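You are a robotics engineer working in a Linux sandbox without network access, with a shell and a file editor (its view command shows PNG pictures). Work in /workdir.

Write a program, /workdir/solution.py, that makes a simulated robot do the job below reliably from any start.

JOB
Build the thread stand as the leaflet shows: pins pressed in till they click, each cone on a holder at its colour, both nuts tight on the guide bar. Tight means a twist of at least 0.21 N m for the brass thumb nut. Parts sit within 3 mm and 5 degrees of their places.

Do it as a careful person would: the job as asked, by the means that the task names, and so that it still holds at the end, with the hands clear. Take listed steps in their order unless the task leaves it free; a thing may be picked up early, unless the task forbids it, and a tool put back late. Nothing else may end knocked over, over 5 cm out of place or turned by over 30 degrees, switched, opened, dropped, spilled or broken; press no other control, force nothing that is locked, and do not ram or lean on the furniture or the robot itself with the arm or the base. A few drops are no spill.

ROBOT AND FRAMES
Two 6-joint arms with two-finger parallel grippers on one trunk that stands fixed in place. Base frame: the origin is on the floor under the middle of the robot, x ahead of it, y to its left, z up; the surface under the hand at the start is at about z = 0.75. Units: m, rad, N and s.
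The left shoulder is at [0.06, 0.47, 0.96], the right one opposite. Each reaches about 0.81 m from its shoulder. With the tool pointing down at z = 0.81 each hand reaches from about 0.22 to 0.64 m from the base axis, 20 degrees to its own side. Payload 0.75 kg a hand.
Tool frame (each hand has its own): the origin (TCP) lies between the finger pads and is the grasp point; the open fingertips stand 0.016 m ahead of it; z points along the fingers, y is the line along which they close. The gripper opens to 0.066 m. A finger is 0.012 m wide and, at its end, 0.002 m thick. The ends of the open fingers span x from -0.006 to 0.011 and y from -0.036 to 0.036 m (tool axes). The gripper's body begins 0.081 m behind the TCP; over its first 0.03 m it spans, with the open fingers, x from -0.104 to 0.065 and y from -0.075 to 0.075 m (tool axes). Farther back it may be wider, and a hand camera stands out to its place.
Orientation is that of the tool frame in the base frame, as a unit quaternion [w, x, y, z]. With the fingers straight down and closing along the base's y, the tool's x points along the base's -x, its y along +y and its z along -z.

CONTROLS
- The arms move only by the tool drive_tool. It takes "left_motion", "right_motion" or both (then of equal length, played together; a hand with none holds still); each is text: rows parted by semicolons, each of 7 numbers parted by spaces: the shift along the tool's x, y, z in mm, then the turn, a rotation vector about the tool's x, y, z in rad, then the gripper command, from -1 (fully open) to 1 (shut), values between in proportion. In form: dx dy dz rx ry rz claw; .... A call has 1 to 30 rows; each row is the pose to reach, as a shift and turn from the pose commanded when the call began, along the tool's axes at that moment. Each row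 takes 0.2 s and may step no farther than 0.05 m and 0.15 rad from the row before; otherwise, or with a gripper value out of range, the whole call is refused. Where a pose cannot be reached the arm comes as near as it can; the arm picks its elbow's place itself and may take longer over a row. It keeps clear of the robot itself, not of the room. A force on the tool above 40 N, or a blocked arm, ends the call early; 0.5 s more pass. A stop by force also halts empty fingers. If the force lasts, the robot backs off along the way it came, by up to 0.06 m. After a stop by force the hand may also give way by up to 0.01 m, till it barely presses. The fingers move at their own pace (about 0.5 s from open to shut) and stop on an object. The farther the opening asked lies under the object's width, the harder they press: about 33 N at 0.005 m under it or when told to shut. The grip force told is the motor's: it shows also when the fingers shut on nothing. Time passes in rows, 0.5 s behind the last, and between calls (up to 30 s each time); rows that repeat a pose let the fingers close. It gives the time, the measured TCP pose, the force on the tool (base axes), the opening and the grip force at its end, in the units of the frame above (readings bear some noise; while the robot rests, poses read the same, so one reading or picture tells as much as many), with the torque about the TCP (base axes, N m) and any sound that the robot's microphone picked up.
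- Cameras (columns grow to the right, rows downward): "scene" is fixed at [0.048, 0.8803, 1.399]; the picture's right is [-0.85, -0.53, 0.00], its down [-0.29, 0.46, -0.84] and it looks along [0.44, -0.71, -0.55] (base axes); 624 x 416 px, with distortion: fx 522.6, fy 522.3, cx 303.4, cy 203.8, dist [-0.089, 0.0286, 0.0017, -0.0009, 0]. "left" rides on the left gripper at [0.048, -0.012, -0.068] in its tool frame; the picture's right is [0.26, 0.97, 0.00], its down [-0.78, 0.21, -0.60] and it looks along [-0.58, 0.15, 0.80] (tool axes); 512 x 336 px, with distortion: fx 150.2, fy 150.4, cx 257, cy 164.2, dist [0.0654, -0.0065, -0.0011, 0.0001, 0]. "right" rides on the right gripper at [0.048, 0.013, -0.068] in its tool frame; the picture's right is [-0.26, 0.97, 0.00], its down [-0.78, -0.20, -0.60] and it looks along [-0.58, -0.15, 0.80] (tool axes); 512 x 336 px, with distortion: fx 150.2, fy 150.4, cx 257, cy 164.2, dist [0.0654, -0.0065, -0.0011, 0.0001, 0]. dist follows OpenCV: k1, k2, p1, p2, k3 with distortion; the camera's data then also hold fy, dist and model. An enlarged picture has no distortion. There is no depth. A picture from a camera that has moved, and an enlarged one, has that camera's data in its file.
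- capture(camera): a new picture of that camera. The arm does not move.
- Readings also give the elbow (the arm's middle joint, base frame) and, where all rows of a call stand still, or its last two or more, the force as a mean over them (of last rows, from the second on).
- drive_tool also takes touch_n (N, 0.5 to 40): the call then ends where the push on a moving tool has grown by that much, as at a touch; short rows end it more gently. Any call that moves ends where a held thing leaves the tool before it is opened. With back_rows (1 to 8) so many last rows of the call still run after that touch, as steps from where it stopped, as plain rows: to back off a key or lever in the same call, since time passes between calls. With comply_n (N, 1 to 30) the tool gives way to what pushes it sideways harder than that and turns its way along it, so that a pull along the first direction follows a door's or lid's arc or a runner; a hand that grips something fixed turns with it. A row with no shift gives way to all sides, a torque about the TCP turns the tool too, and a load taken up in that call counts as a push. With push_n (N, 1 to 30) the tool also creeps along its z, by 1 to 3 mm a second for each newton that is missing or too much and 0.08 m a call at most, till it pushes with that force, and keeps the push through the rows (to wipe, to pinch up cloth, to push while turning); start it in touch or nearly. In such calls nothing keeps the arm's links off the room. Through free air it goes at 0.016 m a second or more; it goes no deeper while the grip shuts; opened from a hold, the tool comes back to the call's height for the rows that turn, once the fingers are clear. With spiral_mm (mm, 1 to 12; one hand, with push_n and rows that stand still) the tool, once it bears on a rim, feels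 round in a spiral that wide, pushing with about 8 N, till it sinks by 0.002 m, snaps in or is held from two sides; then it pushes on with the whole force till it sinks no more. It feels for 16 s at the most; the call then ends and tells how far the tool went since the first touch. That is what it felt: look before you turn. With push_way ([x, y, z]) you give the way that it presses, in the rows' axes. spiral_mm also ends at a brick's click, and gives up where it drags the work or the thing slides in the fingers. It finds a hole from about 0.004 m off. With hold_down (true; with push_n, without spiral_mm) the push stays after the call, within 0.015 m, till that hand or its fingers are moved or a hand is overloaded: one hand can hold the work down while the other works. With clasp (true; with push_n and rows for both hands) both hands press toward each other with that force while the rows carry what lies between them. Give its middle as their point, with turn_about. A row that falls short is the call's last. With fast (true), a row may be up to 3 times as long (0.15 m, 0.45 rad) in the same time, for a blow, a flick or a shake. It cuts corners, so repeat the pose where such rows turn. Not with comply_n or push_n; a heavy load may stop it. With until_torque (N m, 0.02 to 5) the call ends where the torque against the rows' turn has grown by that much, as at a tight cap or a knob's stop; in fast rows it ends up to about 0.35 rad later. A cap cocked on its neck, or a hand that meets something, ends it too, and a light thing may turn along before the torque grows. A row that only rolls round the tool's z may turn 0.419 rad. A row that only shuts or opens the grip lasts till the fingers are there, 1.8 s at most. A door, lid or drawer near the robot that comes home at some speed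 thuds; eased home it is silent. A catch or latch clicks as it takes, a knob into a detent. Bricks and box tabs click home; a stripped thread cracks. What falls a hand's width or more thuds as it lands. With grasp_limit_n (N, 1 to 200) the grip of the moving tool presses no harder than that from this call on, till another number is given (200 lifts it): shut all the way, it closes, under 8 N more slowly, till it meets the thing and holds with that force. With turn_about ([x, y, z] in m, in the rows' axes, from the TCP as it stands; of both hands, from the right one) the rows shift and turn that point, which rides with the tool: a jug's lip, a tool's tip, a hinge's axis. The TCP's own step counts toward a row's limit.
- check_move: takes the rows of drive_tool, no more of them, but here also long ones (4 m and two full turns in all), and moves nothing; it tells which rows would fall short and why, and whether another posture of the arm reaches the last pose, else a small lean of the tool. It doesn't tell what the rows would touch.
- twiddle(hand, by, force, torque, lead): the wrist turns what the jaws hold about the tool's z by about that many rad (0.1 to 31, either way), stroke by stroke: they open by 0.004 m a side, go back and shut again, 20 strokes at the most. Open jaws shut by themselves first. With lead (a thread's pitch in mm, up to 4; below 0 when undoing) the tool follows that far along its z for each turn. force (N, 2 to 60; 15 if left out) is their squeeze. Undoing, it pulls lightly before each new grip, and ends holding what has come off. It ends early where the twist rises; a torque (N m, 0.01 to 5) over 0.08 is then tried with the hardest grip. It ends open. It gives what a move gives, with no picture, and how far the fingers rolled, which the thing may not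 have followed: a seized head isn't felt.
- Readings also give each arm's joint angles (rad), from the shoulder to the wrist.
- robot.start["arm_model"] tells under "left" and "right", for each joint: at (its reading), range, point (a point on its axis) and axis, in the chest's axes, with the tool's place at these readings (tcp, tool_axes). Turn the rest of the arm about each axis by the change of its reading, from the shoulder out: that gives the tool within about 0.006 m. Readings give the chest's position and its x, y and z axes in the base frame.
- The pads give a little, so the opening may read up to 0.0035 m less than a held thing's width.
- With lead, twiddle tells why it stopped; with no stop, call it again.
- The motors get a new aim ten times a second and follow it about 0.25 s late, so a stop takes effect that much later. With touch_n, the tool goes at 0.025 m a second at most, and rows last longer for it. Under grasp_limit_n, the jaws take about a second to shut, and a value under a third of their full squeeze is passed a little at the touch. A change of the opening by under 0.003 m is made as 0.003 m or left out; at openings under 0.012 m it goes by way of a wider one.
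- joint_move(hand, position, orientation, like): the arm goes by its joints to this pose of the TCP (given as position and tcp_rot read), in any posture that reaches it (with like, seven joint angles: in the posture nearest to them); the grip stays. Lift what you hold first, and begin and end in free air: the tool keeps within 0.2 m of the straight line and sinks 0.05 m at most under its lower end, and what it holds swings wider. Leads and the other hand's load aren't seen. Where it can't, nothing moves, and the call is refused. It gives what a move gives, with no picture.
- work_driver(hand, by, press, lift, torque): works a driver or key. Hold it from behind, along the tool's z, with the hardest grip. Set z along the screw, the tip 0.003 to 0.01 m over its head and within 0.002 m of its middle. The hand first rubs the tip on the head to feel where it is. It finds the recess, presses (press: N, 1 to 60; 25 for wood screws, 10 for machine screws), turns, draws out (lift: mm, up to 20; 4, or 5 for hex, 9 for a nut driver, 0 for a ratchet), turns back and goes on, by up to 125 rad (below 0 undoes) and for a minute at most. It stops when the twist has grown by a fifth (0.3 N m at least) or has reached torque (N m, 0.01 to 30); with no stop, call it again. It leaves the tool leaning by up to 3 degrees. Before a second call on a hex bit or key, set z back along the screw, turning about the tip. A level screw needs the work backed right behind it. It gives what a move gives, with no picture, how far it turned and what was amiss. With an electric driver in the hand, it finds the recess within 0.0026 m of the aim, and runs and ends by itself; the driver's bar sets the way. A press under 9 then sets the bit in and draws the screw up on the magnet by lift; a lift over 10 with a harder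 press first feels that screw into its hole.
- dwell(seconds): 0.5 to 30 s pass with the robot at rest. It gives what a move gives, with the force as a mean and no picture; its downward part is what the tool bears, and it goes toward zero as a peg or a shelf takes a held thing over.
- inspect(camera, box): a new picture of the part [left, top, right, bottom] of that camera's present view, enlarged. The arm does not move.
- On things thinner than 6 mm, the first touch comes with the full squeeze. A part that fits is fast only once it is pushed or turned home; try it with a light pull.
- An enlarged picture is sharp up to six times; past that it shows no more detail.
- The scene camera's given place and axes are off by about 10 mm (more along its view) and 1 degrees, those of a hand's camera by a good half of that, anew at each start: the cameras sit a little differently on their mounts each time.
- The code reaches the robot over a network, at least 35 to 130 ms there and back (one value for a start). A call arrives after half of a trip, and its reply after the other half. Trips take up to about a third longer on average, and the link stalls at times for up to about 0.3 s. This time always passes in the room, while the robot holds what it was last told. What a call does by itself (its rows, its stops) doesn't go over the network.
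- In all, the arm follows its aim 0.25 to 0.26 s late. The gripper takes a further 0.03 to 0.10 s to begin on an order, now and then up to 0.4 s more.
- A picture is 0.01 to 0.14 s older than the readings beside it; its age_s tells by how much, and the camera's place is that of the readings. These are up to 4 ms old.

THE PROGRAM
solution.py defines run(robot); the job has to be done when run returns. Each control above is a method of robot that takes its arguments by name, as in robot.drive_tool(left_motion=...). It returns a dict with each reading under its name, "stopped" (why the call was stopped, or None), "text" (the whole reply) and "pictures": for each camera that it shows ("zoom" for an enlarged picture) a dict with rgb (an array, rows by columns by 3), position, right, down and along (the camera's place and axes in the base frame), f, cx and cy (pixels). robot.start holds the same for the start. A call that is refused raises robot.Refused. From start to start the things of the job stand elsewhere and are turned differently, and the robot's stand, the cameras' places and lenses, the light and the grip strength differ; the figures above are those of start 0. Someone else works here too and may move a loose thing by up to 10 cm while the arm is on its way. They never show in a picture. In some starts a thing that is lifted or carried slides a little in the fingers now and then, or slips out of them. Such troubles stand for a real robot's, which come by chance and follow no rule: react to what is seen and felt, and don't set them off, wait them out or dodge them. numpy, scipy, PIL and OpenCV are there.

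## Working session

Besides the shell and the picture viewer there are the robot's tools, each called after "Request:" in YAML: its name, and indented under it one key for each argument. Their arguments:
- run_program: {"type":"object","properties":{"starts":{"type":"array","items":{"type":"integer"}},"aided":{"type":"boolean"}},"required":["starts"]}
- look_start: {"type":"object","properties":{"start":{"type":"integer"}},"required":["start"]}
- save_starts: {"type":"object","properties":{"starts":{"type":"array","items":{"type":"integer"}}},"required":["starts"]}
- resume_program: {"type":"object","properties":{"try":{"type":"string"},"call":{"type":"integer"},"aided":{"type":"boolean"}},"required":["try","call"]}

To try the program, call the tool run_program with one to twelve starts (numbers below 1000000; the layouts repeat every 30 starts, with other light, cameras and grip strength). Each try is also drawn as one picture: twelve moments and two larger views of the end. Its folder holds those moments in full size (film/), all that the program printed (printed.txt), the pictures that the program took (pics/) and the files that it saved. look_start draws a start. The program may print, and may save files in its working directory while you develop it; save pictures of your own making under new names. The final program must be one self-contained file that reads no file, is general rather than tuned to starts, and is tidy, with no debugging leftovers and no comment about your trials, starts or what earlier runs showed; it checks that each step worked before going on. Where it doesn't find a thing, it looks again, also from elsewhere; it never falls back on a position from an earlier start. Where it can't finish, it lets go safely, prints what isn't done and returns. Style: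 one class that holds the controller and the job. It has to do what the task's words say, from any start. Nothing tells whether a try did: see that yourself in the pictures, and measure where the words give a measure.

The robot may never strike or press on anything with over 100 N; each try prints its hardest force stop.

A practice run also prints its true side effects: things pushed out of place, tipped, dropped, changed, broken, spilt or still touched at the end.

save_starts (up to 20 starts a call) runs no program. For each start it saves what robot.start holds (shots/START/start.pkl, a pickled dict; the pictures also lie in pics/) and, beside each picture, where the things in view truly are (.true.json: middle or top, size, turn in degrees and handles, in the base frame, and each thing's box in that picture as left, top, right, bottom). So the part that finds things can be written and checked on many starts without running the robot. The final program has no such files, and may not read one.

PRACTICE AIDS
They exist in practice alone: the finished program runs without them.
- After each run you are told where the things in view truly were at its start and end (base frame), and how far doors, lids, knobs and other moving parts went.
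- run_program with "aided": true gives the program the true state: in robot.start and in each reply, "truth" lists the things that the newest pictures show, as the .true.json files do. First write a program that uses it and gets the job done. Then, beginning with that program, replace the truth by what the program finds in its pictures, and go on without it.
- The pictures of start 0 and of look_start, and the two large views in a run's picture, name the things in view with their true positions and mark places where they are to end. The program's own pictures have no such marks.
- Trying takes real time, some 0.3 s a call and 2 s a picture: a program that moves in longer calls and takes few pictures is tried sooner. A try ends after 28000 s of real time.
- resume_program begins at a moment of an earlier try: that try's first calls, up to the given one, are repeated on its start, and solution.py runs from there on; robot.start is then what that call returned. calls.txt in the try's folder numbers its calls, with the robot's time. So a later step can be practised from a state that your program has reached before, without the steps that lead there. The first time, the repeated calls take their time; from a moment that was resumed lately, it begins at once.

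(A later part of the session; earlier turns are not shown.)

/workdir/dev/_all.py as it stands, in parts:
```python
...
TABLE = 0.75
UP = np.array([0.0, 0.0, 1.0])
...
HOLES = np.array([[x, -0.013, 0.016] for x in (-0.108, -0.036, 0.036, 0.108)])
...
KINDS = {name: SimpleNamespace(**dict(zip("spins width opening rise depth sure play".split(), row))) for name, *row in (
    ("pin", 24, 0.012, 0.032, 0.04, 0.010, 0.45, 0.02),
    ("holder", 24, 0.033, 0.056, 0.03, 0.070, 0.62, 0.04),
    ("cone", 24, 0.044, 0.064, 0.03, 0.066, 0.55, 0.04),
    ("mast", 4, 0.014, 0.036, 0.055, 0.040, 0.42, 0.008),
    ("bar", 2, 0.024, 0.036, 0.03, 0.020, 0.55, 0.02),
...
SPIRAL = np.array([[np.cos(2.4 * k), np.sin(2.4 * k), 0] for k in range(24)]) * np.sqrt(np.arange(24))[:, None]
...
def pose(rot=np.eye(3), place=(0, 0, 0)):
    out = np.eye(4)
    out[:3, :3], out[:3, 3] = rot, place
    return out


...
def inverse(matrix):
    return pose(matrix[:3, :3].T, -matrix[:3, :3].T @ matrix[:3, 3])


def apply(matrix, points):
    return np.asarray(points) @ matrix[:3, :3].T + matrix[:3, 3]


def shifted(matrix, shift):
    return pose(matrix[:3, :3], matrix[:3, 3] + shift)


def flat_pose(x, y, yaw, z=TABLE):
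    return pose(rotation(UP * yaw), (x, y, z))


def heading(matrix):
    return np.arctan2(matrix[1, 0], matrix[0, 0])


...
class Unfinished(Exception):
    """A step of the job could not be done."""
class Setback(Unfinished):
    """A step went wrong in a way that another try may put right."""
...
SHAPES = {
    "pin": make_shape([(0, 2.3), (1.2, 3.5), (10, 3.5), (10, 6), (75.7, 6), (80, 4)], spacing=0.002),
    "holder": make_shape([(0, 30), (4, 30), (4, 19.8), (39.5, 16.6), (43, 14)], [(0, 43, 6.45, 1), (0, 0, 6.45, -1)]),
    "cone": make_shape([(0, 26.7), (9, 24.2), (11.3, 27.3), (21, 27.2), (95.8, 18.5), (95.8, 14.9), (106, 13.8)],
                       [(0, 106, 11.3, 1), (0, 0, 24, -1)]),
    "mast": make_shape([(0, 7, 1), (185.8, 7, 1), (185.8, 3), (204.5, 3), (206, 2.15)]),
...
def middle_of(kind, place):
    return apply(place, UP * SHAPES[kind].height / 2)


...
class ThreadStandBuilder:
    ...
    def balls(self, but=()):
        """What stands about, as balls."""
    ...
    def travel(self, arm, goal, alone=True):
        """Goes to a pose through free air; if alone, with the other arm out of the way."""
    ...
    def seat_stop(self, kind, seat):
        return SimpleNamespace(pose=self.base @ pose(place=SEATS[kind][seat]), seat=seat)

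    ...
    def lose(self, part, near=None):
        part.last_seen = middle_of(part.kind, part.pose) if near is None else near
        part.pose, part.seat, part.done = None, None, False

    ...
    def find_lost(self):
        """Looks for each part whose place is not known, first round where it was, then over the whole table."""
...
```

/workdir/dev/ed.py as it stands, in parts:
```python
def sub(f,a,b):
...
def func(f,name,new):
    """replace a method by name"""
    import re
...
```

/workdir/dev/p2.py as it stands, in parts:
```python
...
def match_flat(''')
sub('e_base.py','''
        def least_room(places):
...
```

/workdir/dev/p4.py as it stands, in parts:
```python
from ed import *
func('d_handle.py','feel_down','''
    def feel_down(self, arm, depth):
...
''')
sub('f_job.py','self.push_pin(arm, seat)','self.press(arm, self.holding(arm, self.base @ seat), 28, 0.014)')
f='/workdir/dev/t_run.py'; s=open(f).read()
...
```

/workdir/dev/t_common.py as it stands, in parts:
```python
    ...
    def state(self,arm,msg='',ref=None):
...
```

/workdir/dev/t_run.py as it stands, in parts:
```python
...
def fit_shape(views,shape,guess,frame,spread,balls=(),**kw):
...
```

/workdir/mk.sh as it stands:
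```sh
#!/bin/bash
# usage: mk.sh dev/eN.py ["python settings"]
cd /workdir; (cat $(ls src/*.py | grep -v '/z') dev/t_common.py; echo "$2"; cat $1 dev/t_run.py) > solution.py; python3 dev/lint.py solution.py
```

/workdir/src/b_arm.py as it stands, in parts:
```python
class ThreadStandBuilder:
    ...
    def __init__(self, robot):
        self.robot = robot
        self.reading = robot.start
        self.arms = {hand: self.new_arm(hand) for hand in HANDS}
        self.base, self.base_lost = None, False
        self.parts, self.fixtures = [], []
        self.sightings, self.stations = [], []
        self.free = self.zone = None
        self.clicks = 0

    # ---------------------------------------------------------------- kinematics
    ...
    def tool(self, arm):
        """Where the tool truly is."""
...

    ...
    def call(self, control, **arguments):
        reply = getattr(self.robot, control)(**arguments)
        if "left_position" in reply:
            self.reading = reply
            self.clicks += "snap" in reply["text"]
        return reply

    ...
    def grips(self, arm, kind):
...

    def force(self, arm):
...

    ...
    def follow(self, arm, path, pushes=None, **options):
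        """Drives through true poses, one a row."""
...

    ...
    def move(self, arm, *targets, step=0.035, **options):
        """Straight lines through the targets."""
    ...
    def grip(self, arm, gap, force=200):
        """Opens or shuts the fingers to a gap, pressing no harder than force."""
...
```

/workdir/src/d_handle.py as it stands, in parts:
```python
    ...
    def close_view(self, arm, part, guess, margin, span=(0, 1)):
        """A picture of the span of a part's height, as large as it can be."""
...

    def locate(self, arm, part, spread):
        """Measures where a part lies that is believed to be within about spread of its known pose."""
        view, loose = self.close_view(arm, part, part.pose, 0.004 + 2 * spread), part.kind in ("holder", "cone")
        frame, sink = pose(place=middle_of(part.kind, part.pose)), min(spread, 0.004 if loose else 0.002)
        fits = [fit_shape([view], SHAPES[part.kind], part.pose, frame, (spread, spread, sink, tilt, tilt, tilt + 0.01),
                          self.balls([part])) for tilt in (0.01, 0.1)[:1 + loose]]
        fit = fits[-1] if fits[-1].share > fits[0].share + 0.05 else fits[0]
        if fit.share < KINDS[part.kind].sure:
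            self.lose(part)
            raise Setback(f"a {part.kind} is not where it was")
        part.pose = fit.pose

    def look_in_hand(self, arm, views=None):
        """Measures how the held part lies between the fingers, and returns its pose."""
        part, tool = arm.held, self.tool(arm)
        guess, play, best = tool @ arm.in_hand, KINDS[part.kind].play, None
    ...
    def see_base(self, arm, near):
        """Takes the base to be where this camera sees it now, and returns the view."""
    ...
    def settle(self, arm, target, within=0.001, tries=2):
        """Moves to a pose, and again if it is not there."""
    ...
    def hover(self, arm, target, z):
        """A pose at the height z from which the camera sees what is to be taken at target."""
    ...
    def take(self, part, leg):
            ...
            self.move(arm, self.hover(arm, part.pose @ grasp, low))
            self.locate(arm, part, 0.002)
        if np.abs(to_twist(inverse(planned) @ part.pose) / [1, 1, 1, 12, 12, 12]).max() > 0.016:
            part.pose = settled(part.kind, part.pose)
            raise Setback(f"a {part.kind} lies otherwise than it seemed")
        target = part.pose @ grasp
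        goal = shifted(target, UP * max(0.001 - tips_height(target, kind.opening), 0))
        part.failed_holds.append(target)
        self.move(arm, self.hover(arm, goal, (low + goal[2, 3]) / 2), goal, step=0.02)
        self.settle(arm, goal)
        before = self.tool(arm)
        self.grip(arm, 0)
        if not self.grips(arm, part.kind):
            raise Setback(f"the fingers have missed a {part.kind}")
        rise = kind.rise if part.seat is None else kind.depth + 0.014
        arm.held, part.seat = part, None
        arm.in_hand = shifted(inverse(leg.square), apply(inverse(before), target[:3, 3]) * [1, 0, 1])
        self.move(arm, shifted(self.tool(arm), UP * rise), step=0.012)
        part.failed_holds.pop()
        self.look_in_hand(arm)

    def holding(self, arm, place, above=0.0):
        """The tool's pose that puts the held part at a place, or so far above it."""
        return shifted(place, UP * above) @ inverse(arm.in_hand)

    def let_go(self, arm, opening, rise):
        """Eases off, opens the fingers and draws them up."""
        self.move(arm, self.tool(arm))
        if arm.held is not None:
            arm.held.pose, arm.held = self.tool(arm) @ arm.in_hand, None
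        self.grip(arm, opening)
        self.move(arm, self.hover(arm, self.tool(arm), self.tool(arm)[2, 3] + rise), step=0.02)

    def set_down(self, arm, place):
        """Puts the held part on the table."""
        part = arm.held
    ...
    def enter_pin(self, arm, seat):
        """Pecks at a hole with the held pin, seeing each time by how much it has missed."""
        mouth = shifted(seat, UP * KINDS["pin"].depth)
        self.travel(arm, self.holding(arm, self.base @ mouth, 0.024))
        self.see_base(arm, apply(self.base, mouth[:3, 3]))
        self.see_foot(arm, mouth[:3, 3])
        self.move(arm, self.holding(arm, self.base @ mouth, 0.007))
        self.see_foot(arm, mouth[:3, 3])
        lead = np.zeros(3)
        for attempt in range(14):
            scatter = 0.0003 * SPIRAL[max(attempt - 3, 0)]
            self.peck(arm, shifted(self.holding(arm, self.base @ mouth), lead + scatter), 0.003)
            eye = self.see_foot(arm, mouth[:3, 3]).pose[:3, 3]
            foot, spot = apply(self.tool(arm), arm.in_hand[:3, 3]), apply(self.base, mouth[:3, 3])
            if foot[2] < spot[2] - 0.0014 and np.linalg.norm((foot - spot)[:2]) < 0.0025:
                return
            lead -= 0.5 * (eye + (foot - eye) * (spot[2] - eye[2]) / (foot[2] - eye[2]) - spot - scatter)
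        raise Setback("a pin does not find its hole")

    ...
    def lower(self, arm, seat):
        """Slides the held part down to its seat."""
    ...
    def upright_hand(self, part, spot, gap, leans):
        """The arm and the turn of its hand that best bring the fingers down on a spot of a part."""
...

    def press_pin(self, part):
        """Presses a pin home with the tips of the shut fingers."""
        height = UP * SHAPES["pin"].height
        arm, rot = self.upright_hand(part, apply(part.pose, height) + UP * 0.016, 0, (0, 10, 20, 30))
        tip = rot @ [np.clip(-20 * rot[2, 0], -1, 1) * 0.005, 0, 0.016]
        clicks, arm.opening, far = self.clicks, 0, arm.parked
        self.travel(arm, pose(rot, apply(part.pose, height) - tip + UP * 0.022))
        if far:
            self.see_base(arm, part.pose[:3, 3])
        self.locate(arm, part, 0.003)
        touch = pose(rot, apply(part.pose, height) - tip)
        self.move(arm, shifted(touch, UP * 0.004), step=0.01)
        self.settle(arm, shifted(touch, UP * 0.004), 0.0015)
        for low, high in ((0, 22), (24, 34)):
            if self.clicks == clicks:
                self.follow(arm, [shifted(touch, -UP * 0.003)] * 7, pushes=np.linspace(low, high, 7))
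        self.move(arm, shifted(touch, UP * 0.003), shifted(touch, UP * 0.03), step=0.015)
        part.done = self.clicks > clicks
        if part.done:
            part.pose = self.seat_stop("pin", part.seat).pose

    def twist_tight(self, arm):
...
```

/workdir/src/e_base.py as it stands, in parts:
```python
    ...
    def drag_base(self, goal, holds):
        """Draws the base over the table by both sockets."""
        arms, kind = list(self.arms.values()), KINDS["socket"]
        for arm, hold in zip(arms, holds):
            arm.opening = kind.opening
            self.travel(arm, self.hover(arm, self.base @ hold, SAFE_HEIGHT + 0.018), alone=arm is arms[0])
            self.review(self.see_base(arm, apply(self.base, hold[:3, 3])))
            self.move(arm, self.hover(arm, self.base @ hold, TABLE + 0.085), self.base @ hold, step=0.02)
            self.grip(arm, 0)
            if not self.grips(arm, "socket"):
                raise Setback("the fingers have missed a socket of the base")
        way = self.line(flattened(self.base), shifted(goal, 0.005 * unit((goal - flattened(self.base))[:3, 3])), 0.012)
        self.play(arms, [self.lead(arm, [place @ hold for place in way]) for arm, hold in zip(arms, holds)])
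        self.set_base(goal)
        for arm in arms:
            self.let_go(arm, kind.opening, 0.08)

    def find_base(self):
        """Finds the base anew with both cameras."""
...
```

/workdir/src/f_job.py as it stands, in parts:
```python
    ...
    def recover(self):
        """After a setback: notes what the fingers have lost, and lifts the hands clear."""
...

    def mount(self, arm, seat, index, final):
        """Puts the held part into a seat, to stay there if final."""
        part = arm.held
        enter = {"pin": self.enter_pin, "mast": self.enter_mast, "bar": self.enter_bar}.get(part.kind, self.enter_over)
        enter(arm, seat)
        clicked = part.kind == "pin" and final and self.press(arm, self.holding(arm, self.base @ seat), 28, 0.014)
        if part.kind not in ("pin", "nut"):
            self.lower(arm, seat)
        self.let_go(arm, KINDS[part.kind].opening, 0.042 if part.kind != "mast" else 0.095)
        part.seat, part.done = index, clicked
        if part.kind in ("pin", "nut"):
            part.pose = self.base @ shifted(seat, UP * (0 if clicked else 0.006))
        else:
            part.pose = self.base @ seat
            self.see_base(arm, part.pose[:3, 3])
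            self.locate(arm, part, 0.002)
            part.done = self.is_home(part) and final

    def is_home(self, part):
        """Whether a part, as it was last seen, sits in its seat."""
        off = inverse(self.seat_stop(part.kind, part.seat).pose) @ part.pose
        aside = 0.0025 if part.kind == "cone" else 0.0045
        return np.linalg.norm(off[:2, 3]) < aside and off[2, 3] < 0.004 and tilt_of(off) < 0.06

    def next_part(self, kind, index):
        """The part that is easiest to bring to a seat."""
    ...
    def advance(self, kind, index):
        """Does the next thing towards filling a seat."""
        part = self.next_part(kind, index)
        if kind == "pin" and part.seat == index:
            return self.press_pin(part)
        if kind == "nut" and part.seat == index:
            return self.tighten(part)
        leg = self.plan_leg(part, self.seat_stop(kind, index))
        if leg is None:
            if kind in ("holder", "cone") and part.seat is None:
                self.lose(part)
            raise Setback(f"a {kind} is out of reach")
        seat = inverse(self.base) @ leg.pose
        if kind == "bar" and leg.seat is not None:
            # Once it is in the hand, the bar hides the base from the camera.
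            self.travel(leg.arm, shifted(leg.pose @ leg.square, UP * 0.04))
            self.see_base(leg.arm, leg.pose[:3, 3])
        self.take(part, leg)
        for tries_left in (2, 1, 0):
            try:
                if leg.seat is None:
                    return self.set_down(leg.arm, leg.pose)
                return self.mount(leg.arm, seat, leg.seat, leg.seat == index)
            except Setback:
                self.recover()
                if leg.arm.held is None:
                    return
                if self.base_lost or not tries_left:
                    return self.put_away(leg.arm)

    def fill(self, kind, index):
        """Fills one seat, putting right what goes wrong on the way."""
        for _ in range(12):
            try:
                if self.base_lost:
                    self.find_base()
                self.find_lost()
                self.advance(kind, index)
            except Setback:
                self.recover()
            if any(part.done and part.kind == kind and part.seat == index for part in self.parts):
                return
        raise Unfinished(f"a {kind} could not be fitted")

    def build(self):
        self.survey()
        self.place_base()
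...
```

```bash
cd /workdir && cat dev/t_run.py dev/t_common.py dev/full.py dev/e50.py sumlog.sh dev/ed.py; ls runs | tail -20
```

```text
def _r(a,n=1): return '['+' '.join(f'{x:.{n}f}' for x in np.ravel(a))+']'
def _P(P): return 'None' if P is None else f'{_r(P[:3,3]*1000)} ax {_r(np.degrees(P[:2,2]))} yaw {np.degrees(heading(P)):.0f}'
_fit=fit_shape; _fitb=fit_base; S=None; LOG=None
def fit_shape(views,shape,guess,frame,spread,balls=(),**kw):
    f=_fit(views,shape,guess,frame,spread,balls,**kw); kind=[k for k in SHAPES if SHAPES[k] is shape][0]
    if views and sys._getframe(1).f_code.co_name!='find':
        n=S.keep(list(views),kind,fit=(kind,guess,frame,spread,np.array(balls,np.float32),f))
        S.log(f'      #{n} {kind}',_P(f.pose),f'sh {f.share:.2f} mv',_r((f.pose[:3,3]-guess[:3,3])*1000))
    return f
def fit_base(view,guess,frame,spread,reaches,balls=()):
    f=_fitb(view,guess,frame,spread,reaches,balls); n=S.keep(view,'base',base=(guess,frame,spread,reaches,np.array(balls,np.float32),f))
    S.log(f'      #{n} base n {f.count} sh {f.share:.2f} mv',_r(to_twist(inverse(frame)@f.pose@inverse(guess)@frame)*[1000,1000,1000,57,57,57])); return f
def _wrap(name,before=None,after=None):
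    old=getattr(ThreadStandBuilder,name)
    def new(self,*a,**k):
        if before: before(self,*a,**k)
        r=old(self,*a,**k)
        if after: after(self,r,*a,**k)
        return r
    setattr(ThreadStandBuilder,name,new)
def _say(s,*a): s.log(*a); print(f"{s.reading['time']:.0f} c{s.ncalls}",*a)
_wrap('move',after=lambda s,r,arm,*T,**k: s.state(arm,'    move',T[-1]))
_wrap('travel',after=lambda s,r,arm,T,*a,**k: s.state(arm,f'    travel {arm.hand} {_r(T[:3,3],3)} {_r(np.degrees(tool_angles(T)),0)}',T))
_wrap('grip',after=lambda s,r,arm,*T,**k: s.state(arm,'    grip'))
_wrap('peck',after=lambda s,r,arm,T,d: s.state(arm,f'   peck {r*1000:.1f}',T))
_wrap('advance',before=lambda s,k,i: (s.checkpoint(),s.log('ADVANCE',k,i)))
_wrap('place_base',before=lambda s: (s.checkpoint(),[s.log(' part',p.kind,p.colour,_P(p.pose)) for p in s.parts],s.log('base',_P(s.base))),after=lambda s,r: s.log('BASE',_P(s.base)))
_wrap('best_station',after=lambda s,r: s.log('STATION',_P(r[0]),r[1] and [_r(np.degrees(tool_angles(s.base@h)),0) for h in r[1]]))
_wrap('plan_leg',after=lambda s,r,p,g: s.log(' LEG',p.kind,_P(p.pose),r and f'cost {r.cost:.1f} {r.arm.hand} grasp {r.grasp[2,3]*1000:.0f} {_r(np.degrees(tool_angles(p.pose@r.grasp)),0)} to {r.seat} {_P(r.pose)}'))
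_wrap('is_home',after=lambda s,r,p: s.log('  SITS',p.kind,r,_P(inverse(s.seat_stop(p.kind,p.seat).pose)@p.pose)))
_wrap('press',before=lambda s,arm,T,*a: setattr(s,'_pt',T),after=lambda s,r,arm,T,*a: (s.state(arm,f'  PRESS {r}',T),setattr(s,'_pt',None)))
_wrap('follow',after=lambda s,r,arm,path,pushes=None,**k: getattr(s,'_pt',None) is not None and s.state(arm,f'     press {pushes[-1]:.0f} lead {_r((path[-1]-s._pt)[:2,3]*1000)}',s._pt))
_wrap('see_foot',after=lambda s,r,arm,m: s.log('     foot',_r(1000*(apply(s.tool(arm),arm.in_hand[:3,3])-apply(s.base,m)))))
_wrap('find',after=lambda s,r,v,kind,col,*a: s.log('  FIND',kind,col,[_P(p) for p in r]))
_wrap('calibrate',after=lambda s,r: s.log('   calib',_P(s.base)))
_wrap('call',after=lambda s,r,c,**k: (lambda e: e and s.log('   reply',c,e))([l for l in r['text'].split('\n') if not l.startswith(('left_','right_','chest','time')) and 'joints allow' not in l and not l.startswith('stops so far')]))
_wrap('twist_tight',after=lambda s,r,arm: s.log('  TIGHT',r,s.reading[arm.hand+'_moment'][2],f'{s.wound(arm):.2f}'))
_wrap('lose',before=lambda s,p,*a: s.log('  LOSE',p.kind,p.colour,p.seat,_P(p.pose)))
_wrap('feel_down',after=lambda s,r,arm,d: s.state(arm,'  FELT'))
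def _init(self,*a):
    Exception.__init__(self,*a); _say(S,'!!',type(self).__name__,*a)
Unfinished.__init__=_init
class _Counter:
    def __init__(s,robot,start): s._r=robot; s.start=start; s.Refused=robot.Refused
    def __getattr__(s,name):
        f=getattr(s._r,name)
        def g(**k): S.ncalls+=1; return f(**k)
        return g
import sys
def run(robot):
    global S,LOG
    import time,traceback,pickle; t0=time.time(); np.set_printoptions(suppress=True,linewidth=200); LOG=open('log.txt','w')
    now=start=robot.start
    global RESUME
    if now['time']>0.5:
        import glob
        for f in sorted(glob.glob('/workdir/runs/*/cp/index')):
            for l in open(f):
                c,t,*p=map(float,l.split())
                if abs(t-now['time'])<0.3 and np.abs(np.r_[now['left_position'],now['right_position']]-p).max()<0.003: RESUME=(f.split('/')[3],int(c))
        print('resume',RESUME)
    if 'RESUME' in globals(): start=pickle.load(open(f'/workdir/runs/{RESUME[0]}/start.pkl','rb'))
    pickle.dump(start,open('start.pkl','wb'))
    S=s=ThreadStandBuilder(_Counter(robot,start)); s.ncalls=0
    if 'RESUME' in globals():
        s.__dict__.update(pickle.load(open(f'/workdir/runs/{RESUME[0]}/cp/{RESUME[1]}.pkl','rb'))); s.reading=now; s.nbad=0
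        for p in s.parts:
            for k,v in dict(failed_holds=[]).items(): p.__dict__.setdefault(k,v)
        if 'left_position' not in now: s.reading=start; s.call('dwell',seconds=0.5)
    try: main(s,s.arms['right'],s.arms['left'])
    except Exception as e: print(repr(e) if isinstance(e,(Unfinished,KeyError)) else traceback.format_exc()[-600:]); s.log(traceback.format_exc())
    s.checkpoint(); print('done',[int(sum(p.done for p in s.of(k))) for k in SEATS],'wall',int(time.time()-t0),'cpu',int(time.process_time()),'sim',s.reading['time'])
    # ---- dev only
    def log(self,*a):
        print(f"{self.reading['time']:.0f} c{self.ncalls}",*a,file=LOG,flush=True)
    def state(self,arm,msg='',ref=None):
        t=self.tool(arm); L=self.reading; h=arm.hand
        if ref is None: s=f'{_r(t[:3,3]*1000)}'
        else: s=f'err {_r((t[:3,3]-ref[:3,3])*1000)} {_r(np.degrees(rotvec(t[:3,:3]@ref[:3,:3].T)))}'
        self.log(msg,s,'F',_r(self.force(arm),0),'gap',L[h+'_finger_gap'])
    def keep(self,v,tag='',**kw):
        n=self.nkept=getattr(self,'nkept',0)+1
        import pickle,os; os.makedirs('k',exist_ok=True)
        def cp(v):
            d={k:x for k,x in v.__dict__.items() if k not in('distances','fingers','rgb','colours','picture','arm')}
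            return SimpleNamespace(**d,hand=v.arm.hand if hasattr(v,'arm') else 'scene',jpg=cv2.imencode('.jpg',v.rgb.astype(np.uint8),[1,97,cv2.IMWRITE_JPEG_SAMPLING_FACTOR,cv2.IMWRITE_JPEG_SAMPLING_FACTOR_444])[1])
        V=v if isinstance(v,list) else [v]
        pickle.dump(dict(views=[cp(u) for u in V],tag=tag,**kw),open(f'k/{n}.pkl','wb')); return n
    def scene(self,P,half=52,tag='scene'):
        st=self.robot.start['pictures']['scene']
        v=SimpleNamespace(f=st['f'],fy=st['fy'],cx=st['cx'],cy=st['cy'],dist=st['dist'],pose=self.read_camera(st))
        u=project(v,np.array(P)); u=np.clip(u,[half,half*.66],[624-half,416-half*.66])
        p=self.robot.inspect(camera='scene',box=[int(x) for x in (u[0]-half,u[1]-half*.66,u[0]+half,u[1]+half*.66)])['pictures']['zoom']
        return self.keep(SimpleNamespace(rgb=p['rgb'].astype(np.float32),f=p['f'],fy=p['f'],cx=p['cx'],cy=p['cy'],dist=np.zeros(5),pose=self.read_camera(p)),tag)
    def checkpoint(self):
        import pickle,os; os.makedirs('cp',exist_ok=True)
        d={k:v for k,v in self.__dict__.items() if k not in('robot','reading')}
        d['sightings']=[(SimpleNamespace(**{k:x for k,x in v.__dict__.items() if k not in('distances','fingers','rgb','colours','picture')}),f,i) for v,f,i in self.sightings]
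        pickle.dump(d,open(f'cp/{self.ncalls}.pkl','wb'))
        print(self.ncalls,self.reading['time'],*self.reading['left_position'],*self.reading['right_position'],file=open('cp/index','a'),flush=True)
    def of(self,kind): return [p for p in self.parts if p.kind==kind]
def main(s,R,Lf):
    if not s.parts: s.survey()
    if not any(p.seat is not None for p in s.parts): s.place_base()
    for kind, seats in SEATS.items():
        side = 1 if kind in ("holder", "cone") else -1
        for index in np.argsort(side * apply(s.base, seats)[:, 1]):
            if not any(p.done and p.kind==kind and p.seat==index for p in s.parts): s.fill(kind, index)
        if kind==globals().get('STOP'): break
    for arm in s.arms.values(): s.park(arm)
def main(s,R,Lf):
    for index in np.argsort(-apply(s.base, SEATS['pin'])[:, 1]):
        if not any(p.kind=='pin' and p.seat==index for p in s.parts):
            for k in range(2):
                if not any(p.kind=='pin' and p.seat==index for p in s.parts): s.advance('pin',index)
            arm=[a for a in s.arms.values() if not a.parked][0]; p=[p for p in s.of('pin') if p.seat==index][0]
            v=s.close_view(arm,p,p.pose,0.008); fr=s.base@pose(place=HOLES[index])
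            fit_shape([v],SHAPES['pin'],p.pose,fr,(0.001,0.001,0.003,0.04,0.04,0),s.balls([p]))
#!/bin/bash
grep -h '!!\|LEG\|SITS\|STATION\|BASE\|LOSE\|FIND\|TIGHT\|reply' runs/$1/log.txt | grep -v snap | sed 's/ ax \[-\?0.0 -\?0.0\]//g; s/\.[0-9]\([] ]\)/\1/g' | cut -c1-170
def sub(f,a,b):
    f='/workdir/src/'+f; s=open(f).read(); assert s.count(a)==1,(f,a,s.count(a)); open(f,'w').write(s.replace(a,b))
def func(f,name,new):
    """replace a method by name"""
    import re
    f='/workdir/src/'+f; s=open(f).read(); m=re.search(r'^( *)def '+name+r'\(.*?(?=^\1(?:def |@|# ---)|^\S|\Z)',s,re.S|re.M); assert m,name
    old=m.group(0); tail=old[len(old.rstrip('\n')):]
    open(f,'w').write(s[:m.start()]+new.strip('\n')+tail+s[m.end():])
044_start115
044_start30
044_start33
044_start37
044_start58
044_start71
045_start30
046_start115
046_start58
046_start63
046_start71
046_start72
046_start79
047_start115
047_start58
047_start63
047_start71
047_start72
047_start79
048_start71
```

```bash
cd /workdir && grep -n 'press\|PRESS\|reply\|ADVANCE\|!!\| pin ' runs/048_start71/log.txt | cut -c1-150 | head -70
```

```text
1:274 c136 ADVANCE pin 2
2:274 c137  LEG pin [396.9 -133.6 760.0] ax [0.0 0.0] yaw -98 cost 4.2 right grasp 60 [-68 38 0] to 2 [308.5 165.9 756.4] ax [-0.1 0.2] yaw 46
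5:281 c141       #39 pin [398.9 -135.2 759.4] ax [-0.1 -0.3] yaw -98 sh 0.91 n 103 st 0.8 mv [2.0 -1.6 -0.6]
7:282 c143       #40 pin [399.3 -135.5 759.4] ax [-0.1 -0.3] yaw -98 sh 0.90 n 104 st 0.3 mv [0.3 -0.3 -0.0]
12:288 c148       #41 pin [399.0 -134.7 801.7] ax [-0.0 -0.1] yaw -98 sh 0.90 n 58 st 0.6 mv [-0.2 -0.6 0.3]
15:298 c152       #43 pin [305.7 166.5 790.1] ax [-0.0 -0.1] yaw 46 sh 0.95 n 58 st 1.2 mv [-0.9 -0.6 -0.9]
19:299 c154       #45 pin [306.7 164.2 772.2] ax [-0.2 -0.4] yaw 46 sh 1.00 n 62 st 0.7 mv [0.0 -0.8 -0.1]
23:301 c156       #47 pin [307.0 163.9 764.4] ax [-0.0 -1.7] yaw 46 sh 0.95 n 61 st 1.0 mv [-0.1 1.3 0.6]
26:302 c157      press 4 lead [0.1 0.7] err [-0.5 0.4 8.1] [-0.2 0.0 0.1] F [-4 -10 2] gap 0.0107
27:304 c158      press 8 lead [0.4 0.5] err [-0.2 1.0 7.5] [0.0 -0.1 0.1] F [1 3 6] gap 0.0107
28:304 c159      press 12 lead [0.6 -0.1] err [-0.3 0.5 6.0] [0.3 -0.0 0.2] F [4 11 5] gap 0.0107
29:306 c160      press 16 lead [0.7 -0.3] err [-0.4 -1.6 5.0] [-0.5 0.3 -0.2] F [-1 1 7] gap 0.0107
30:306 c161      press 20 lead [0.9 0.6] err [0.7 0.9 4.4] [-0.0 0.1 -0.3] F [-3 -6 13] gap 0.0107
31:308 c162      press 24 lead [0.5 0.1] err [-0.9 -1.1 3.4] [-0.2 -0.0 0.3] F [2 4 11] gap 0.0107
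32:308 c163      press 28 lead [1.0 0.8] err [-1.8 -5.1 -6.9] [-2.1 0.6 0.4] F [-2 -2 15] gap 0.0107
33:308 c163   PRESS False err [-1.8 -5.1 -6.9] [-2.1 0.6 0.4] F [-2 -2 15] gap 0.0107
37:312 c167       #49 pin [306.7 163.3 760.1] ax [-0.4 -2.8] yaw 46 sh 0.93 n 106 st 1.4 mv [-0.5 -0.1 -1.7]
38:312 c167 ADVANCE pin 1
39:312 c169  LEG pin [307.2 163.4 761.8] ax [-0.1 -0.1] yaw 46 cost 3.2 left grasp 64 [-59 10 0] to 1 [308.6 91.4 755.6] ax [-0.1 -0.1] yaw 46
43:322 c173       #51 pin [308.0 163.5 760.6] ax [-1.2 -2.3] yaw 46 sh 0.83 n 99 st 4.4 mv [1.1 -0.3 -1.3]
47:327 c177       #52 pin [309.7 159.6 784.0] ax [-3.9 2.1] yaw 46 sh 0.95 n 58 st 3.1 mv [2.9 -3.7 0.2]
50:330 c180       #54 pin [307.1 92.0 788.4] ax [-0.2 0.1] yaw 46 sh 0.95 n 55 st 0.9 mv [-0.2 -0.1 -1.1]
54:331 c182       #56 pin [308.2 93.6 771.1] ax [-0.4 -0.4] yaw 46 sh 0.93 n 55 st 0.2 mv [0.3 -0.1 -0.0]
58:334 c184       #58 pin [308.1 93.8 764.9] ax [-0.1 -1.1] yaw 46 sh 0.89 n 54 st 0.6 mv [-0.6 1.1 -0.1]
62:337 c186       #60 pin [308.6 91.7 763.0] ax [0.2 -0.4] yaw 46 sh 0.86 n 51 st 0.5 mv [-0.1 -0.1 0.4]
65:338 c187      press 4 lead [-0.2 0.4] err [-0.1 -0.3 7.1] [-0.1 -0.1 0.1] F [4 -6 -0] gap 0.0105
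66:339 c188      press 8 lead [-0.1 0.6] err [-0.3 -0.2 7.2] [-0.2 -0.3 0.2] F [3 -5 0] gap 0.0105
67:340 c189      press 12 lead [0.1 0.7] err [-0.3 -0.1 7.2] [-0.2 -0.2 0.2] F [-0 -0 4] gap 0.0105
68:341 c190      press 16 lead [0.2 0.8] err [-0.4 0.4 6.3] [-0.0 -0.1 0.0] F [-1 2 7] gap 0.0105
69:342 c191      press 20 lead [0.5 0.5] err [-0.8 1.1 4.8] [0.3 0.1 0.0] F [-3 3 11] gap 0.0105
70:343 c192      press 24 lead [1.0 -0.1] err [0.1 -0.1 2.9] [0.4 0.1 -0.1] F [-3 3 16] gap 0.0105
71:344 c193      press 28 lead [0.9 -0.1] err [-0.2 0.8 2.2] [-0.0 -0.1 -0.0] F [3 -6 14] gap 0.0105
72:345 c194      press 32 lead [1.0 -0.5] err [-1.7 3.0 -6.5] [1.2 0.6 -0.1] F [-3 4 14] gap 0.0105
73:345 c194   PRESS False err [-1.7 3.0 -6.5] [1.2 0.6 -0.1] F [-3 4 14] gap 0.0105
77:349 c198       #62 pin [308.5 92.1 759.6] ax [-1.6 3.3] yaw 46 sh 0.87 n 107 st 1.9 mv [-0.3 -0.2 -1.8]
78:349 c198 ADVANCE pin 0
79:349 c200  LEG pin [308.8 92.3 761.5] ax [-0.3 -0.3] yaw 46 cost 3.0 right grasp 64 [61 20 -0] to 0 [309.8 20.3 755.1] ax [-0.3 -0.3] yaw 46
83:359 c204       #64 pin [308.9 93.5 760.9] ax [-2.0 2.1] yaw 46 sh 0.92 n 108 st 5.1 mv [0.4 1.3 -1.1]
85:360 c206       #65 pin [308.2 92.2 760.4] ax [-1.5 3.2] yaw 45 sh 0.94 n 118 st 2.2 mv [-0.7 -1.2 -0.5]
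91:366 c212       #66 pin [307.2 90.1 763.2] ax [-1.5 1.7] yaw 45 sh 0.82 n 44 st 3.0 mv [3.0 6.0 0.8]
92:368 c213    reply drive_tool ['stopped in row 5 (right hand): the force on the tool passed its limit at 40 N (the readings are from after the stop)
93:368 c213 !! Setback a move was cut short: stopped in row 5 (right hand): the force on the tool passed its limit at 40 N (the readings are from afte
97:371 c217       #68 pin [309.0 22.7 791.6] ax [-0.4 -2.1] yaw 46 sh 0.89 n 49 st 1.2 mv [0.1 0.9 -0.3]
101:372 c219       #70 pin [308.5 21.1 775.4] ax [-0.6 -1.1] yaw 46 sh 0.91 n 51 st 0.7 mv [0.3 -0.0 -0.6]
105:375 c221       #72 pin [309.7 22.0 766.2] ax [-1.1 -1.3] yaw 46 sh 0.85 n 48 st 0.8 mv [0.1 0.0 -0.6]
109:378 c223       #74 pin [310.2 20.6 763.6] ax [-2.0 -1.6] yaw 46 sh 0.98 n 58 st 1.8 mv [0.8 0.2 -1.0]
112:379 c224      press 4 lead [1.0 0.5] err [0.3 0.7 7.0] [0.0 0.3 0.1] F [-4 -7 1] gap 0.0107
113:380 c225      press 8 lead [0.8 0.0] err [0.3 0.7 7.1] [0.0 0.3 0.1] F [1 1 0] gap 0.0107
114:381 c226      press 12 lead [0.6 -0.4] err [0.0 0.1 5.1] [0.2 -0.2 -0.0] F [1 0 2] gap 0.0107
115:382 c227      press 16 lead [0.6 -0.4] err [-0.0 -0.6 4.9] [-0.2 0.4 -0.0] F [-3 -4 8] gap 0.0107
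116:383 c228      press 20 lead [0.6 -0.1] err [0.1 -0.8 4.1] [-0.1 0.3 -0.0] F [2 2 12] gap 0.0107
117:384 c229      press 24 lead [0.5 0.4] err [0.7 0.6 2.6] [0.2 0.1 -0.1] F [-1 -6 14] gap 0.0107
118:385 c230      press 28 lead [0.1 0.1] err [-1.6 -2.4 -0.5] [-0.5 0.4 -0.2] F [2 5 14] gap 0.0107
119:386 c231    reply drive_tool ['heard: snap']
120:386 c231      press 32 lead [1.1 1.5] err [-0.7 -1.4 -13.8] [-1.4 0.6 -0.0] F [-2 -5 16] gap 0.0107
121:386 c231   PRESS True err [-0.7 -1.4 -13.8] [-1.4 0.6 -0.0] F [-2 -5 16] gap 0.0107
125:390 c235       #76 pin [310.0 20.6 756.4] ax [-1.2 -1.7] yaw 46 sh 0.94 n 119 st 0.8 mv [0.1 0.7 0.4]
```

```bash
cd /workdir && cp -r src old/src_0900 && cd dev && cat > p1.py <<'EOF'
from ed import *
sub('b_arm.py','        self.clicks = 0\n','        self.clicked = False\n')
sub('b_arm.py','self.clicks += "snap" in reply["text"]','self.clicked |= "snap" in reply["text"]')
func('d_handle.py','press','''
    def press(self, arm, target, hardest, floor):
        """Pushes down ever harder, circling over target, till it clicks or the tool is down to floor above target."""
        lead, push, ramp = np.zeros(3), 4, int(hardest / 4)
        with suppress(Setback):
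            for step in range(2 * ramp + 2):
                off = (self.tool(arm) - target)[:3, 3]
                if self.clicked or off[2] < floor:
                    break
                lead -= 0.6 * (off * [1, 1, 0] - 0.0006 * SPIRAL[max(step - ramp, 0)])
                push += np.clip(1.2 * (hardest - self.force(arm)[2]), -4, 5)
                self.follow(arm, [shifted(target, lead + UP * off[2])] * 2, pushes=[push] * 2)
''')
func('d_handle.py','press_pin','''
    def press_pin(self, part):
        """Presses a pin home with the tips of the shut fingers."""
        height = UP * SHAPES["pin"].height
        arm, rot = self.upright_hand(part, apply(part.pose, height) + UP * 0.016, 0, (0, 10, 20, 30))
        tip = rot @ [np.clip(-20 * rot[2, 0], -1, 1) * 0.005, 0, 0.016]
        arm.opening = KINDS["pin"].opening
        self.travel(arm, pose(rot, apply(part.pose, height) - tip + UP * 0.022))
        self.see_base(arm, part.pose[:3, 3])
        self.locate(arm, part, 0.003)
        self.grip(arm, 0)
        touch, seat = pose(rot, apply(part.pose, height) - tip), self.seat_stop("pin", part.seat).pose
        self.move(arm, shifted(touch, UP * 0.004), step=0.01)
        self.settle(arm, shifted(touch, UP * 0.004), 0.0015)
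        self.follow(arm, [shifted(touch, UP * 0.002), touch, touch], pushes=[0, 4, 8])
        self.press(arm, pose(rot, apply(seat, height) - tip), 32, -0.008)
        part.done = self.clicked
        if part.done:
            part.pose = seat
        self.move(arm, self.tool(arm), shifted(touch, UP * 0.03), step=0.015)
''')
func('d_handle.py','locate','''
    def locate(self, arm, part, spread):
        """Measures where a part lies that is believed to be within about spread of its known pose."""
        view, loose = self.close_view(arm, part, part.pose, 0.004 + 2 * spread), part.kind in ("holder", "cone")
        frame, sink = pose(place=middle_of(part.kind, part.pose)), min(spread, 0.004 if loose else 0.002)
        spreads = [(spread, spread, sink, tilt, tilt, tilt + 0.01) for tilt in (0.01, 0.1)[:1 + loose]]
        if part.kind == "pin" and part.seat is not None:
            frame, spreads = self.base @ pose(place=HOLES[part.seat]), [(0.001, 0.001, 0.002, 0.04, 0.04, 0)]
        fits = [fit_shape([view], SHAPES[part.kind], part.pose, frame, six, self.balls([part])) for six in spreads]
        fit = fits[-1] if fits[-1].share > fits[0].share + 0.05 else fits[0]
        if fit.share < KINDS[part.kind].sure:
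            self.lose(part)
            raise Setback(f"a {part.kind} is not where it was")
        part.pose = fit.pose
''')
sub('d_handle.py','''        self.move(arm, self.hover(arm, goal, (low + goal[2, 3]) / 2), goal, step=0.02)
''','''        self.move(arm, self.hover(arm, goal, (low + goal[2, 3]) / 2), goal, step=0.014)
''')
sub('d_handle.py','''        rise = kind.rise if part.seat is None else kind.depth + 0.014
        arm.held, part.seat = part, None
        arm.in_hand = shifted(inverse(leg.square), apply(inverse(before), target[:3, 3]) * [1, 0, 1])
        self.move(arm, shifted(self.tool(arm), UP * rise), step=0.012)
        part.failed_holds.pop()
        self.look_in_hand(arm)
''','''        arm.in_hand = shifted(inverse(leg.square), apply(inverse(before), target[:3, 3]) * [1, 0, 1])
        self.lift(arm, part)
        part.failed_holds.pop()
        self.look_in_hand(arm)

    def lift(self, arm, part):
        """Draws a gripped part up and free; out of a seat, along the seat's axis."""
        start, rise = self.tool(arm), KINDS[part.kind].rise
        if part.seat is not None:
            held, seat = start @ arm.in_hand, self.seat_stop(part.kind, part.seat).pose
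            start = self.holding(arm, flat_pose(*seat[:2, 3], heading(held), held[2, 3]))
            rise = KINDS[part.kind].depth + 0.014
        with suppress(Setback):
            self.move(arm, start, shifted(start, UP * rise), step=0.012)
        if not self.grips(arm, part.kind) or (self.tool(arm) - start)[2, 3] < rise - 0.01:
            self.lose(part)
            raise Setback(f"a {part.kind} does not come up with the fingers")
        arm.held, part.seat = part, None
''')
sub('d_handle.py','''            if foot[2] < spot[2] - 0.0014 and np.linalg.norm((foot - spot)[:2]) < 0.0025:
''','''            if self.clicked or (foot[2] < spot[2] - 0.0014 and np.linalg.norm((foot - spot)[:2]) < 0.0025):
''')
func('f_job.py','mount','''
    def mount(self, arm, seat, index, final):
        """Puts the held part into a seat, to stay there if final."""
        part = arm.held
        enter = {"pin": self.enter_pin, "mast": self.enter_mast, "bar": self.enter_bar}.get(part.kind, self.enter_over)
        enter(arm, seat)
        if part.kind == "pin":
            home = self.holding(arm, self.base @ seat)
            self.press(arm, home, *((12, 0) if final else (6, 0.006)))
            if not self.clicked and (self.tool(arm) - home)[2, 3] > 0.008:
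                raise Setback("a pin does not go into its hole")
        elif part.kind != "nut":
            self.lower(arm, seat)
        self.let_go(arm, KINDS[part.kind].opening, 0.042 if part.kind != "mast" else 0.095)
        part.seat, part.done = index, part.kind == "pin" and self.clicked
        if part.kind in ("pin", "nut"):
            part.pose = self.base @ shifted(seat, UP * (0 if part.done else 0.005))
        else:
            part.pose = self.base @ seat
            self.see_base(arm, part.pose[:3, 3])
            self.locate(arm, part, 0.002)
            part.done = self.is_home(part) and final
''')
sub('f_job.py','''        part = self.next_part(kind, index)
        if kind == "pin" and''','''        part, self.clicked = self.next_part(kind, index), False
        if kind == "pin" and''')
func('f_job.py','fill','''
    def fill(self, kind, index):
        """Fills one seat, putting right what goes wrong on the way."""
        steps = 0
        while not any(part.done and part.kind == kind and part.seat == index for part in self.parts):
            steps += 1
            if steps > 14:
                raise Unfinished(f"a {kind} could not be fitted")
            try:
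                if self.base_lost:
                    self.find_base()
                self.find_lost()
                self.advance(kind, index)
            except Setback:
                self.recover()
''')
sub('e_base.py','''            self.move(arm, self.hover(arm, self.base @ hold, TABLE + 0.085), self.base @ hold, step=0.02)
''','''            self.move(arm, self.hover(arm, self.base @ hold, TABLE + 0.095))
            self.see_base(arm, apply(self.base, hold[:3, 3]))
            self.move(arm, self.hover(arm, self.base @ hold, TABLE + 0.075), self.base @ hold, step=0.01)
''')
s=open('t_run.py').read()
s=s.replace("s.state(arm,f'  PRESS {r}',T)","s.state(arm,f'  PRESS {s.clicked}',T)").replace("s.reading=now; s.nbad=0","s.reading=now; s.clicked=False")
open('t_run.py','w').write(s)
EOF
python3 p1.py && cd .. && ./mk.sh dev/full.py "STOP='pin'" && for r in 047_start79 047_start71 047_start58; do echo $r; grep 'ADVANCE' runs/$r/log.txt | head -12 | tr '\n' ';'; echo; done
```

```text
ok 2144 lines
047_start79
143 c61 ADVANCE pin 0;197 c98 ADVANCE pin 0;219 c109 ADVANCE pin 0;228 c115 ADVANCE pin 0;236 c121 ADVANCE pin 1;268 c144 ADVANCE pin 1;290 c155 ADVANCE pin 1;299 c161 ADVANCE pin 2;336 c186 ADVANCE pin 2;345 c192 ADVANCE pin 2;353 c198 ADVANCE pin 2;361 c204 ADVANCE pin 2;
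047_start71
234 c107 ADVANCE pin 3;264 c130 ADVANCE pin 3;274 c136 ADVANCE pin 2;369 c208 ADVANCE pin 2;386 c216 ADVANCE pin 2;444 c241 ADVANCE pin 2;477 c255 ADVANCE pin 2;509 c269 ADVANCE pin 2;519 c275 ADVANCE pin 2;550 c289 ADVANCE pin 2;560 c295 ADVANCE pin 2;592 c309 ADVANCE pin 2;
047_start58
148 c63 ADVANCE pin 0;183 c86 ADVANCE pin 0;190 c91 ADVANCE pin 1;218 c113 ADVANCE pin 1;227 c119 ADVANCE pin 1;237 c126 ADVANCE pin 1;250 c135 ADVANCE pin 1;260 c143 ADVANCE pin 1;269 c149 ADVANCE pin 1;277 c155 ADVANCE pin 1;286 c162 ADVANCE pin 1;294 c168 ADVANCE pin 1;
```

Request:
resume_program:
  try: "047_start79"
  call: 61

```text
start 79: the program ran to its end; ended at 367 s after 165 calls; force stops 1, the hardest at 40 N; side effects: none; picture: runs/049_start79/film.png
truly, at the start (base frame, m): thread stand base middle [0.483, 0.052, 0.778], turned -94.0 degrees; cone holder middle [0.341, 0.277, 0.779], turned -90.0 degrees; red thread cone middle [0.501, 0.368, 0.811], turned -90.0 degrees; cone holder middle [0.421, 0.277, 0.779], turned -90.0 degrees; yellow thread cone middle [0.341, 0.367, 0.811], turned -90.0 degrees; cone holder middle [0.501, 0.278, 0.779], turned -90.0 degrees; green thread cone middle [0.588, 0.395, 0.811], turned 53.0 degrees; cone holder middle [0.613, 0.27, 0.779], turned -178.0 degrees; blue thread cone middle [0.454, 0.485, 0.803], turned 162.0 degrees; square mast middle [0.421, -0.371, 0.861], turned -86.0 degrees; square mast middle [0.426, -0.435, 0.861], turned -86.0 degrees; thread guide bar middle [0.31, -0.316, 0.772], turned -86.0 degrees; spool pin middle [0.406, -0.176, 0.8], turned -86.0 degrees; spool pin middle [0.409, -0.221, 0.8], turned -86.0 degrees; spool pin middle [0.413, -0.265,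 0.8], turned -86.0 degrees; spool pin middle [0.416, -0.31, 0.8], turned -86.0 degrees
truly, at the end (base frame, m): thread stand base middle [0.342, 0.052, 0.778], turned -94.0 degrees; cone holder middle [0.341, 0.277, 0.779], turned -90.0 degrees; red thread cone middle [0.501, 0.368, 0.811], turned -90.0 degrees; cone holder middle [0.421, 0.277, 0.779], turned -90.0 degrees; yellow thread cone middle [0.341, 0.367, 0.811], turned -90.0 degrees; cone holder middle [0.501, 0.278, 0.779], turned -90.0 degrees; green thread cone middle [0.588, 0.395, 0.811], turned 53.0 degrees; cone holder middle [0.613, 0.27, 0.779], turned -178.0 degrees; blue thread cone middle [0.454, 0.485, 0.803], turned 162.0 degrees; square mast middle [0.421, -0.371, 0.861], turned -85.0 degrees; square mast middle [0.426, -0.435, 0.861], turned -85.0 degrees; thread guide bar middle [0.31, -0.316, 0.772], turned -85.0 degrees; spool pin middle [0.336, 0.16, 0.796], turned 60.0 degrees; spool pin middle [0.331, 0.089, 0.796], turned -108.0 degrees; spool pin middle [0.327, 0.017, 0.796], turned 44.0 degrees; spool pin middle [0.322, -0.055, 0.797], turned 145.0 degrees
resume ('047_start79', 61)
318 c196 !! Setback a move was cut short: stopped in row 2 (right hand): the force on the tool passed its limit at 40 N (the readings are from after the stop); the commanded pose is now the measured one
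done [4, 0, 0, 0, 0, 0] wall 272 cpu 6 sim 367.4
```

```bash
cd /workdir && grep 'press\|PRESS\|reply\|ADVANCE\|!!\|LEG' runs/049_start79/log.txt | sed 's/ \[[-0-9. ]*\] F/ F/; s/ gap.*//' | cut -c1-130 | head -90
```

```text
144 c61 ADVANCE pin 0
144 c61  LEG pin [400.6 -177.9 760.0] ax [0.0 0.0] yaw -86 cost 4.2 right grasp 60 [-71 38 0] to 0 [335.7 158.1 756.0] ax [-0.0 0.
176 c82      press 9 lead [-0.4 -0.5] err [0.6 0.1 6.1] F [4 10 3]
177 c83      press 14 lead [-0.8 -0.6] err [0.3 -1.3 5.6] F [3 6 8]
178 c84      press 19 lead [-0.9 0.2] err [-0.4 -2.1 4.4] F [-1 -6 13]
179 c85      press 17 lead [-0.7 1.5] err [0.7 -0.3 3.9] F [0 -2 13]
180 c86      press 15 lead [-1.4 2.0] err [0.7 0.1 3.9] F [-3 -8 11]
181 c87      press 16 lead [-1.8 1.4] err [0.6 0.5 4.0] F [4 7 11]
182 c88      press 17 lead [-1.8 1.6] err [0.0 -0.9 3.7] F [-0 -3 11]
183 c89      press 19 lead [-2.5 2.1] err [0.9 0.6 3.5] F [-1 -7 13]
183 c89   PRESS False err [0.9 0.6 3.5] F [-1 -7 13]
186 c92 ADVANCE pin 0
201 c100      press 9 lead [-1.4 -2.1] err [-0.5 -0.0 4.7] F [-4 4 6]
202 c101      press 14 lead [-1.1 -2.0] err [-0.9 -0.4 4.7] F [-2 4 7]
203 c102      press 19 lead [-0.6 -1.8] err [-1.8 -3.1 4.5] F [-1 1 10]
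204 c103      press 24 lead [0.5 0.0] err [-1.6 -0.8 4.5] F [2 -3 13]
205 c104      press 29 lead [1.5 0.5] err [1.4 -2.0 3.8] F [-3 2 19]
206 c105      press 34 lead [0.7 1.7] err [-1.6 3.6 2.7] F [2 -2 17]
207 c106    reply drive_tool ['heard: snap']
207 c106      press 39 lead [1.6 -0.5] err [0.8 0.1 0.1] F [-6 7 27]
207 c106   PRESS True err [0.8 0.1 0.1] F [-6 7 27]
208 c107 ADVANCE pin 1
208 c107  LEG pin [403.7 -222.8 760.0] ax [0.0 0.0] yaw -86 cost 3.3 right grasp 64 [94 20 0] to 1 [330.3 86.3 755.9] ax [-0.0 -0.
234 c127      press 9 lead [-0.2 -0.7] err [-0.3 -0.2 5.1] F [6 11 3]
235 c128      press 14 lead [-0.1 -0.6] err [-0.9 -3.5 4.3] F [-4 -6 6]
236 c129      press 19 lead [0.5 1.6] err [0.4 0.1 3.1] F [-3 -8 12]
237 c130      press 19 lead [0.2 1.5] err [0.5 2.2 2.4] F [2 4 13]
238 c131      press 17 lead [-0.3 0.5] err [0.4 2.1 2.4] F [4 7 9]
239 c132      press 21 lead [-0.5 -1.3] err [-0.6 -1.8 1.8] F [4 8 12]
240 c133      press 21 lead [0.2 0.3] err [-0.4 -2.0 1.6] F [-3 -5 14]
241 c134      press 19 lead [-0.2 1.4] err [0.5 0.8 1.3] F [-4 -8 12]
241 c134   PRESS False err [0.5 0.8 1.3] F [-4 -8 12]
244 c137 ADVANCE pin 1
259 c145      press 9 lead [-1.0 -2.0] err [0.1 -0.4 3.8] F [-2 4 4]
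260 c146      press 14 lead [-1.0 -1.7] err [-0.0 -1.4 4.1] F [-0 1 7]
260 c147      press 19 lead [-1.0 -0.9] err [-1.9 -1.8 3.6] F [3 -4 11]
261 c148      press 24 lead [0.2 0.2] err [-1.2 2.2 3.5] F [1 0 11]
262 c149    reply drive_tool ['heard: snap']
262 c149      press 29 lead [0.9 -1.1] err [0.8 0.7 0.1] F [-3 4 18]
262 c149   PRESS True err [0.8 0.7 0.1] F [-3 4 18]
264 c150 ADVANCE pin 2
264 c150  LEG pin [406.9 -267.7 760.0] ax [0.0 0.0] yaw -86 cost 3.4 right grasp 64 [-71 20 0] to 2 [325.0 14.6 755.5] ax [-0.2 -0
296 c173      press 9 lead [-0.1 -0.9] err [0.4 -0.1 6.9] F [4 8 1]
297 c174      press 14 lead [-0.4 -0.8] err [0.4 -0.2 6.6] F [2 4 6]
298 c175      press 19 lead [-0.6 -0.8] err [-0.5 -1.4 5.0] F [2 3 8]
299 c176      press 24 lead [-0.3 0.1] err [0.4 0.3 3.1] F [-3 -4 16]
300 c177      press 20 lead [-0.9 0.1] err [0.1 -0.4 3.0] F [4 6 9]
301 c178      press 23 lead [-0.9 -0.2] err [-0.1 -0.8 3.0] F [4 6 10]
302 c179      press 25 lead [-0.5 0.8] err [-0.5 -1.0 2.5] F [-2 -4 17]
303 c180      press 21 lead [-0.9 1.2] err [-0.4 -0.9 2.4] F [2 2 12]
303 c180   PRESS False err [-0.4 -0.9 2.4] F [2 2 12]
306 c183 ADVANCE pin 2
314 c191      press 9 lead [1.0 0.5] err [-0.3 -0.5 4.1] F [-5 -9 3]
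314 c192      press 14 lead [1.1 0.8] err [0.4 0.1 4.2] F [-4 -6 7]
316 c193      press 19 lead [0.9 0.8] err [0.8 0.3 4.2] F [4 8 13]
316 c194      press 24 lead [0.4 0.6] err [0.4 -0.8 3.9] F [-4 -7 12]
317 c195      press 29 lead [0.2 1.1] err [0.7 -0.2 3.9] F [-2 -5 20]
318 c196    reply drive_tool ['heard: snap', 'stopped in row 2 (right hand): the force on the tool passed its limit at 40 N (the r
318 c196 !! Setback a move was cut short: stopped in row 2 (right hand): the force on the tool passed its limit at 40 N (the readi
318 c196   PRESS True err [0.2 0.4 0.4] F [-1 -2 0]
320 c197 ADVANCE pin 3
320 c198  LEG pin [410.0 -312.6 760.0] ax [0.0 0.0] yaw -86 cost 4.5 right grasp 60 [-86 38 -0] to 3 [319.8 -57.0 755.6] ax [-0.0 
353 c218      press 9 lead [0.9 -0.5] err [0.1 -0.8 6.3] F [-4 -3 4]
354 c219      press 14 lead [0.8 0.0] err [0.6 -1.0 4.5] F [-3 -2 7]
355 c220      press 19 lead [0.5 0.6] err [0.9 -0.1 2.7] F [-3 -3 12]
356 c221    reply drive_tool ['heard: snap']
356 c221      press 19 lead [-0.0 0.7] err [0.5 -0.6 -1.0] F [1 4 9]
356 c221   PRESS True err [0.5 -0.6 -1.0] F [1 4 9]
```

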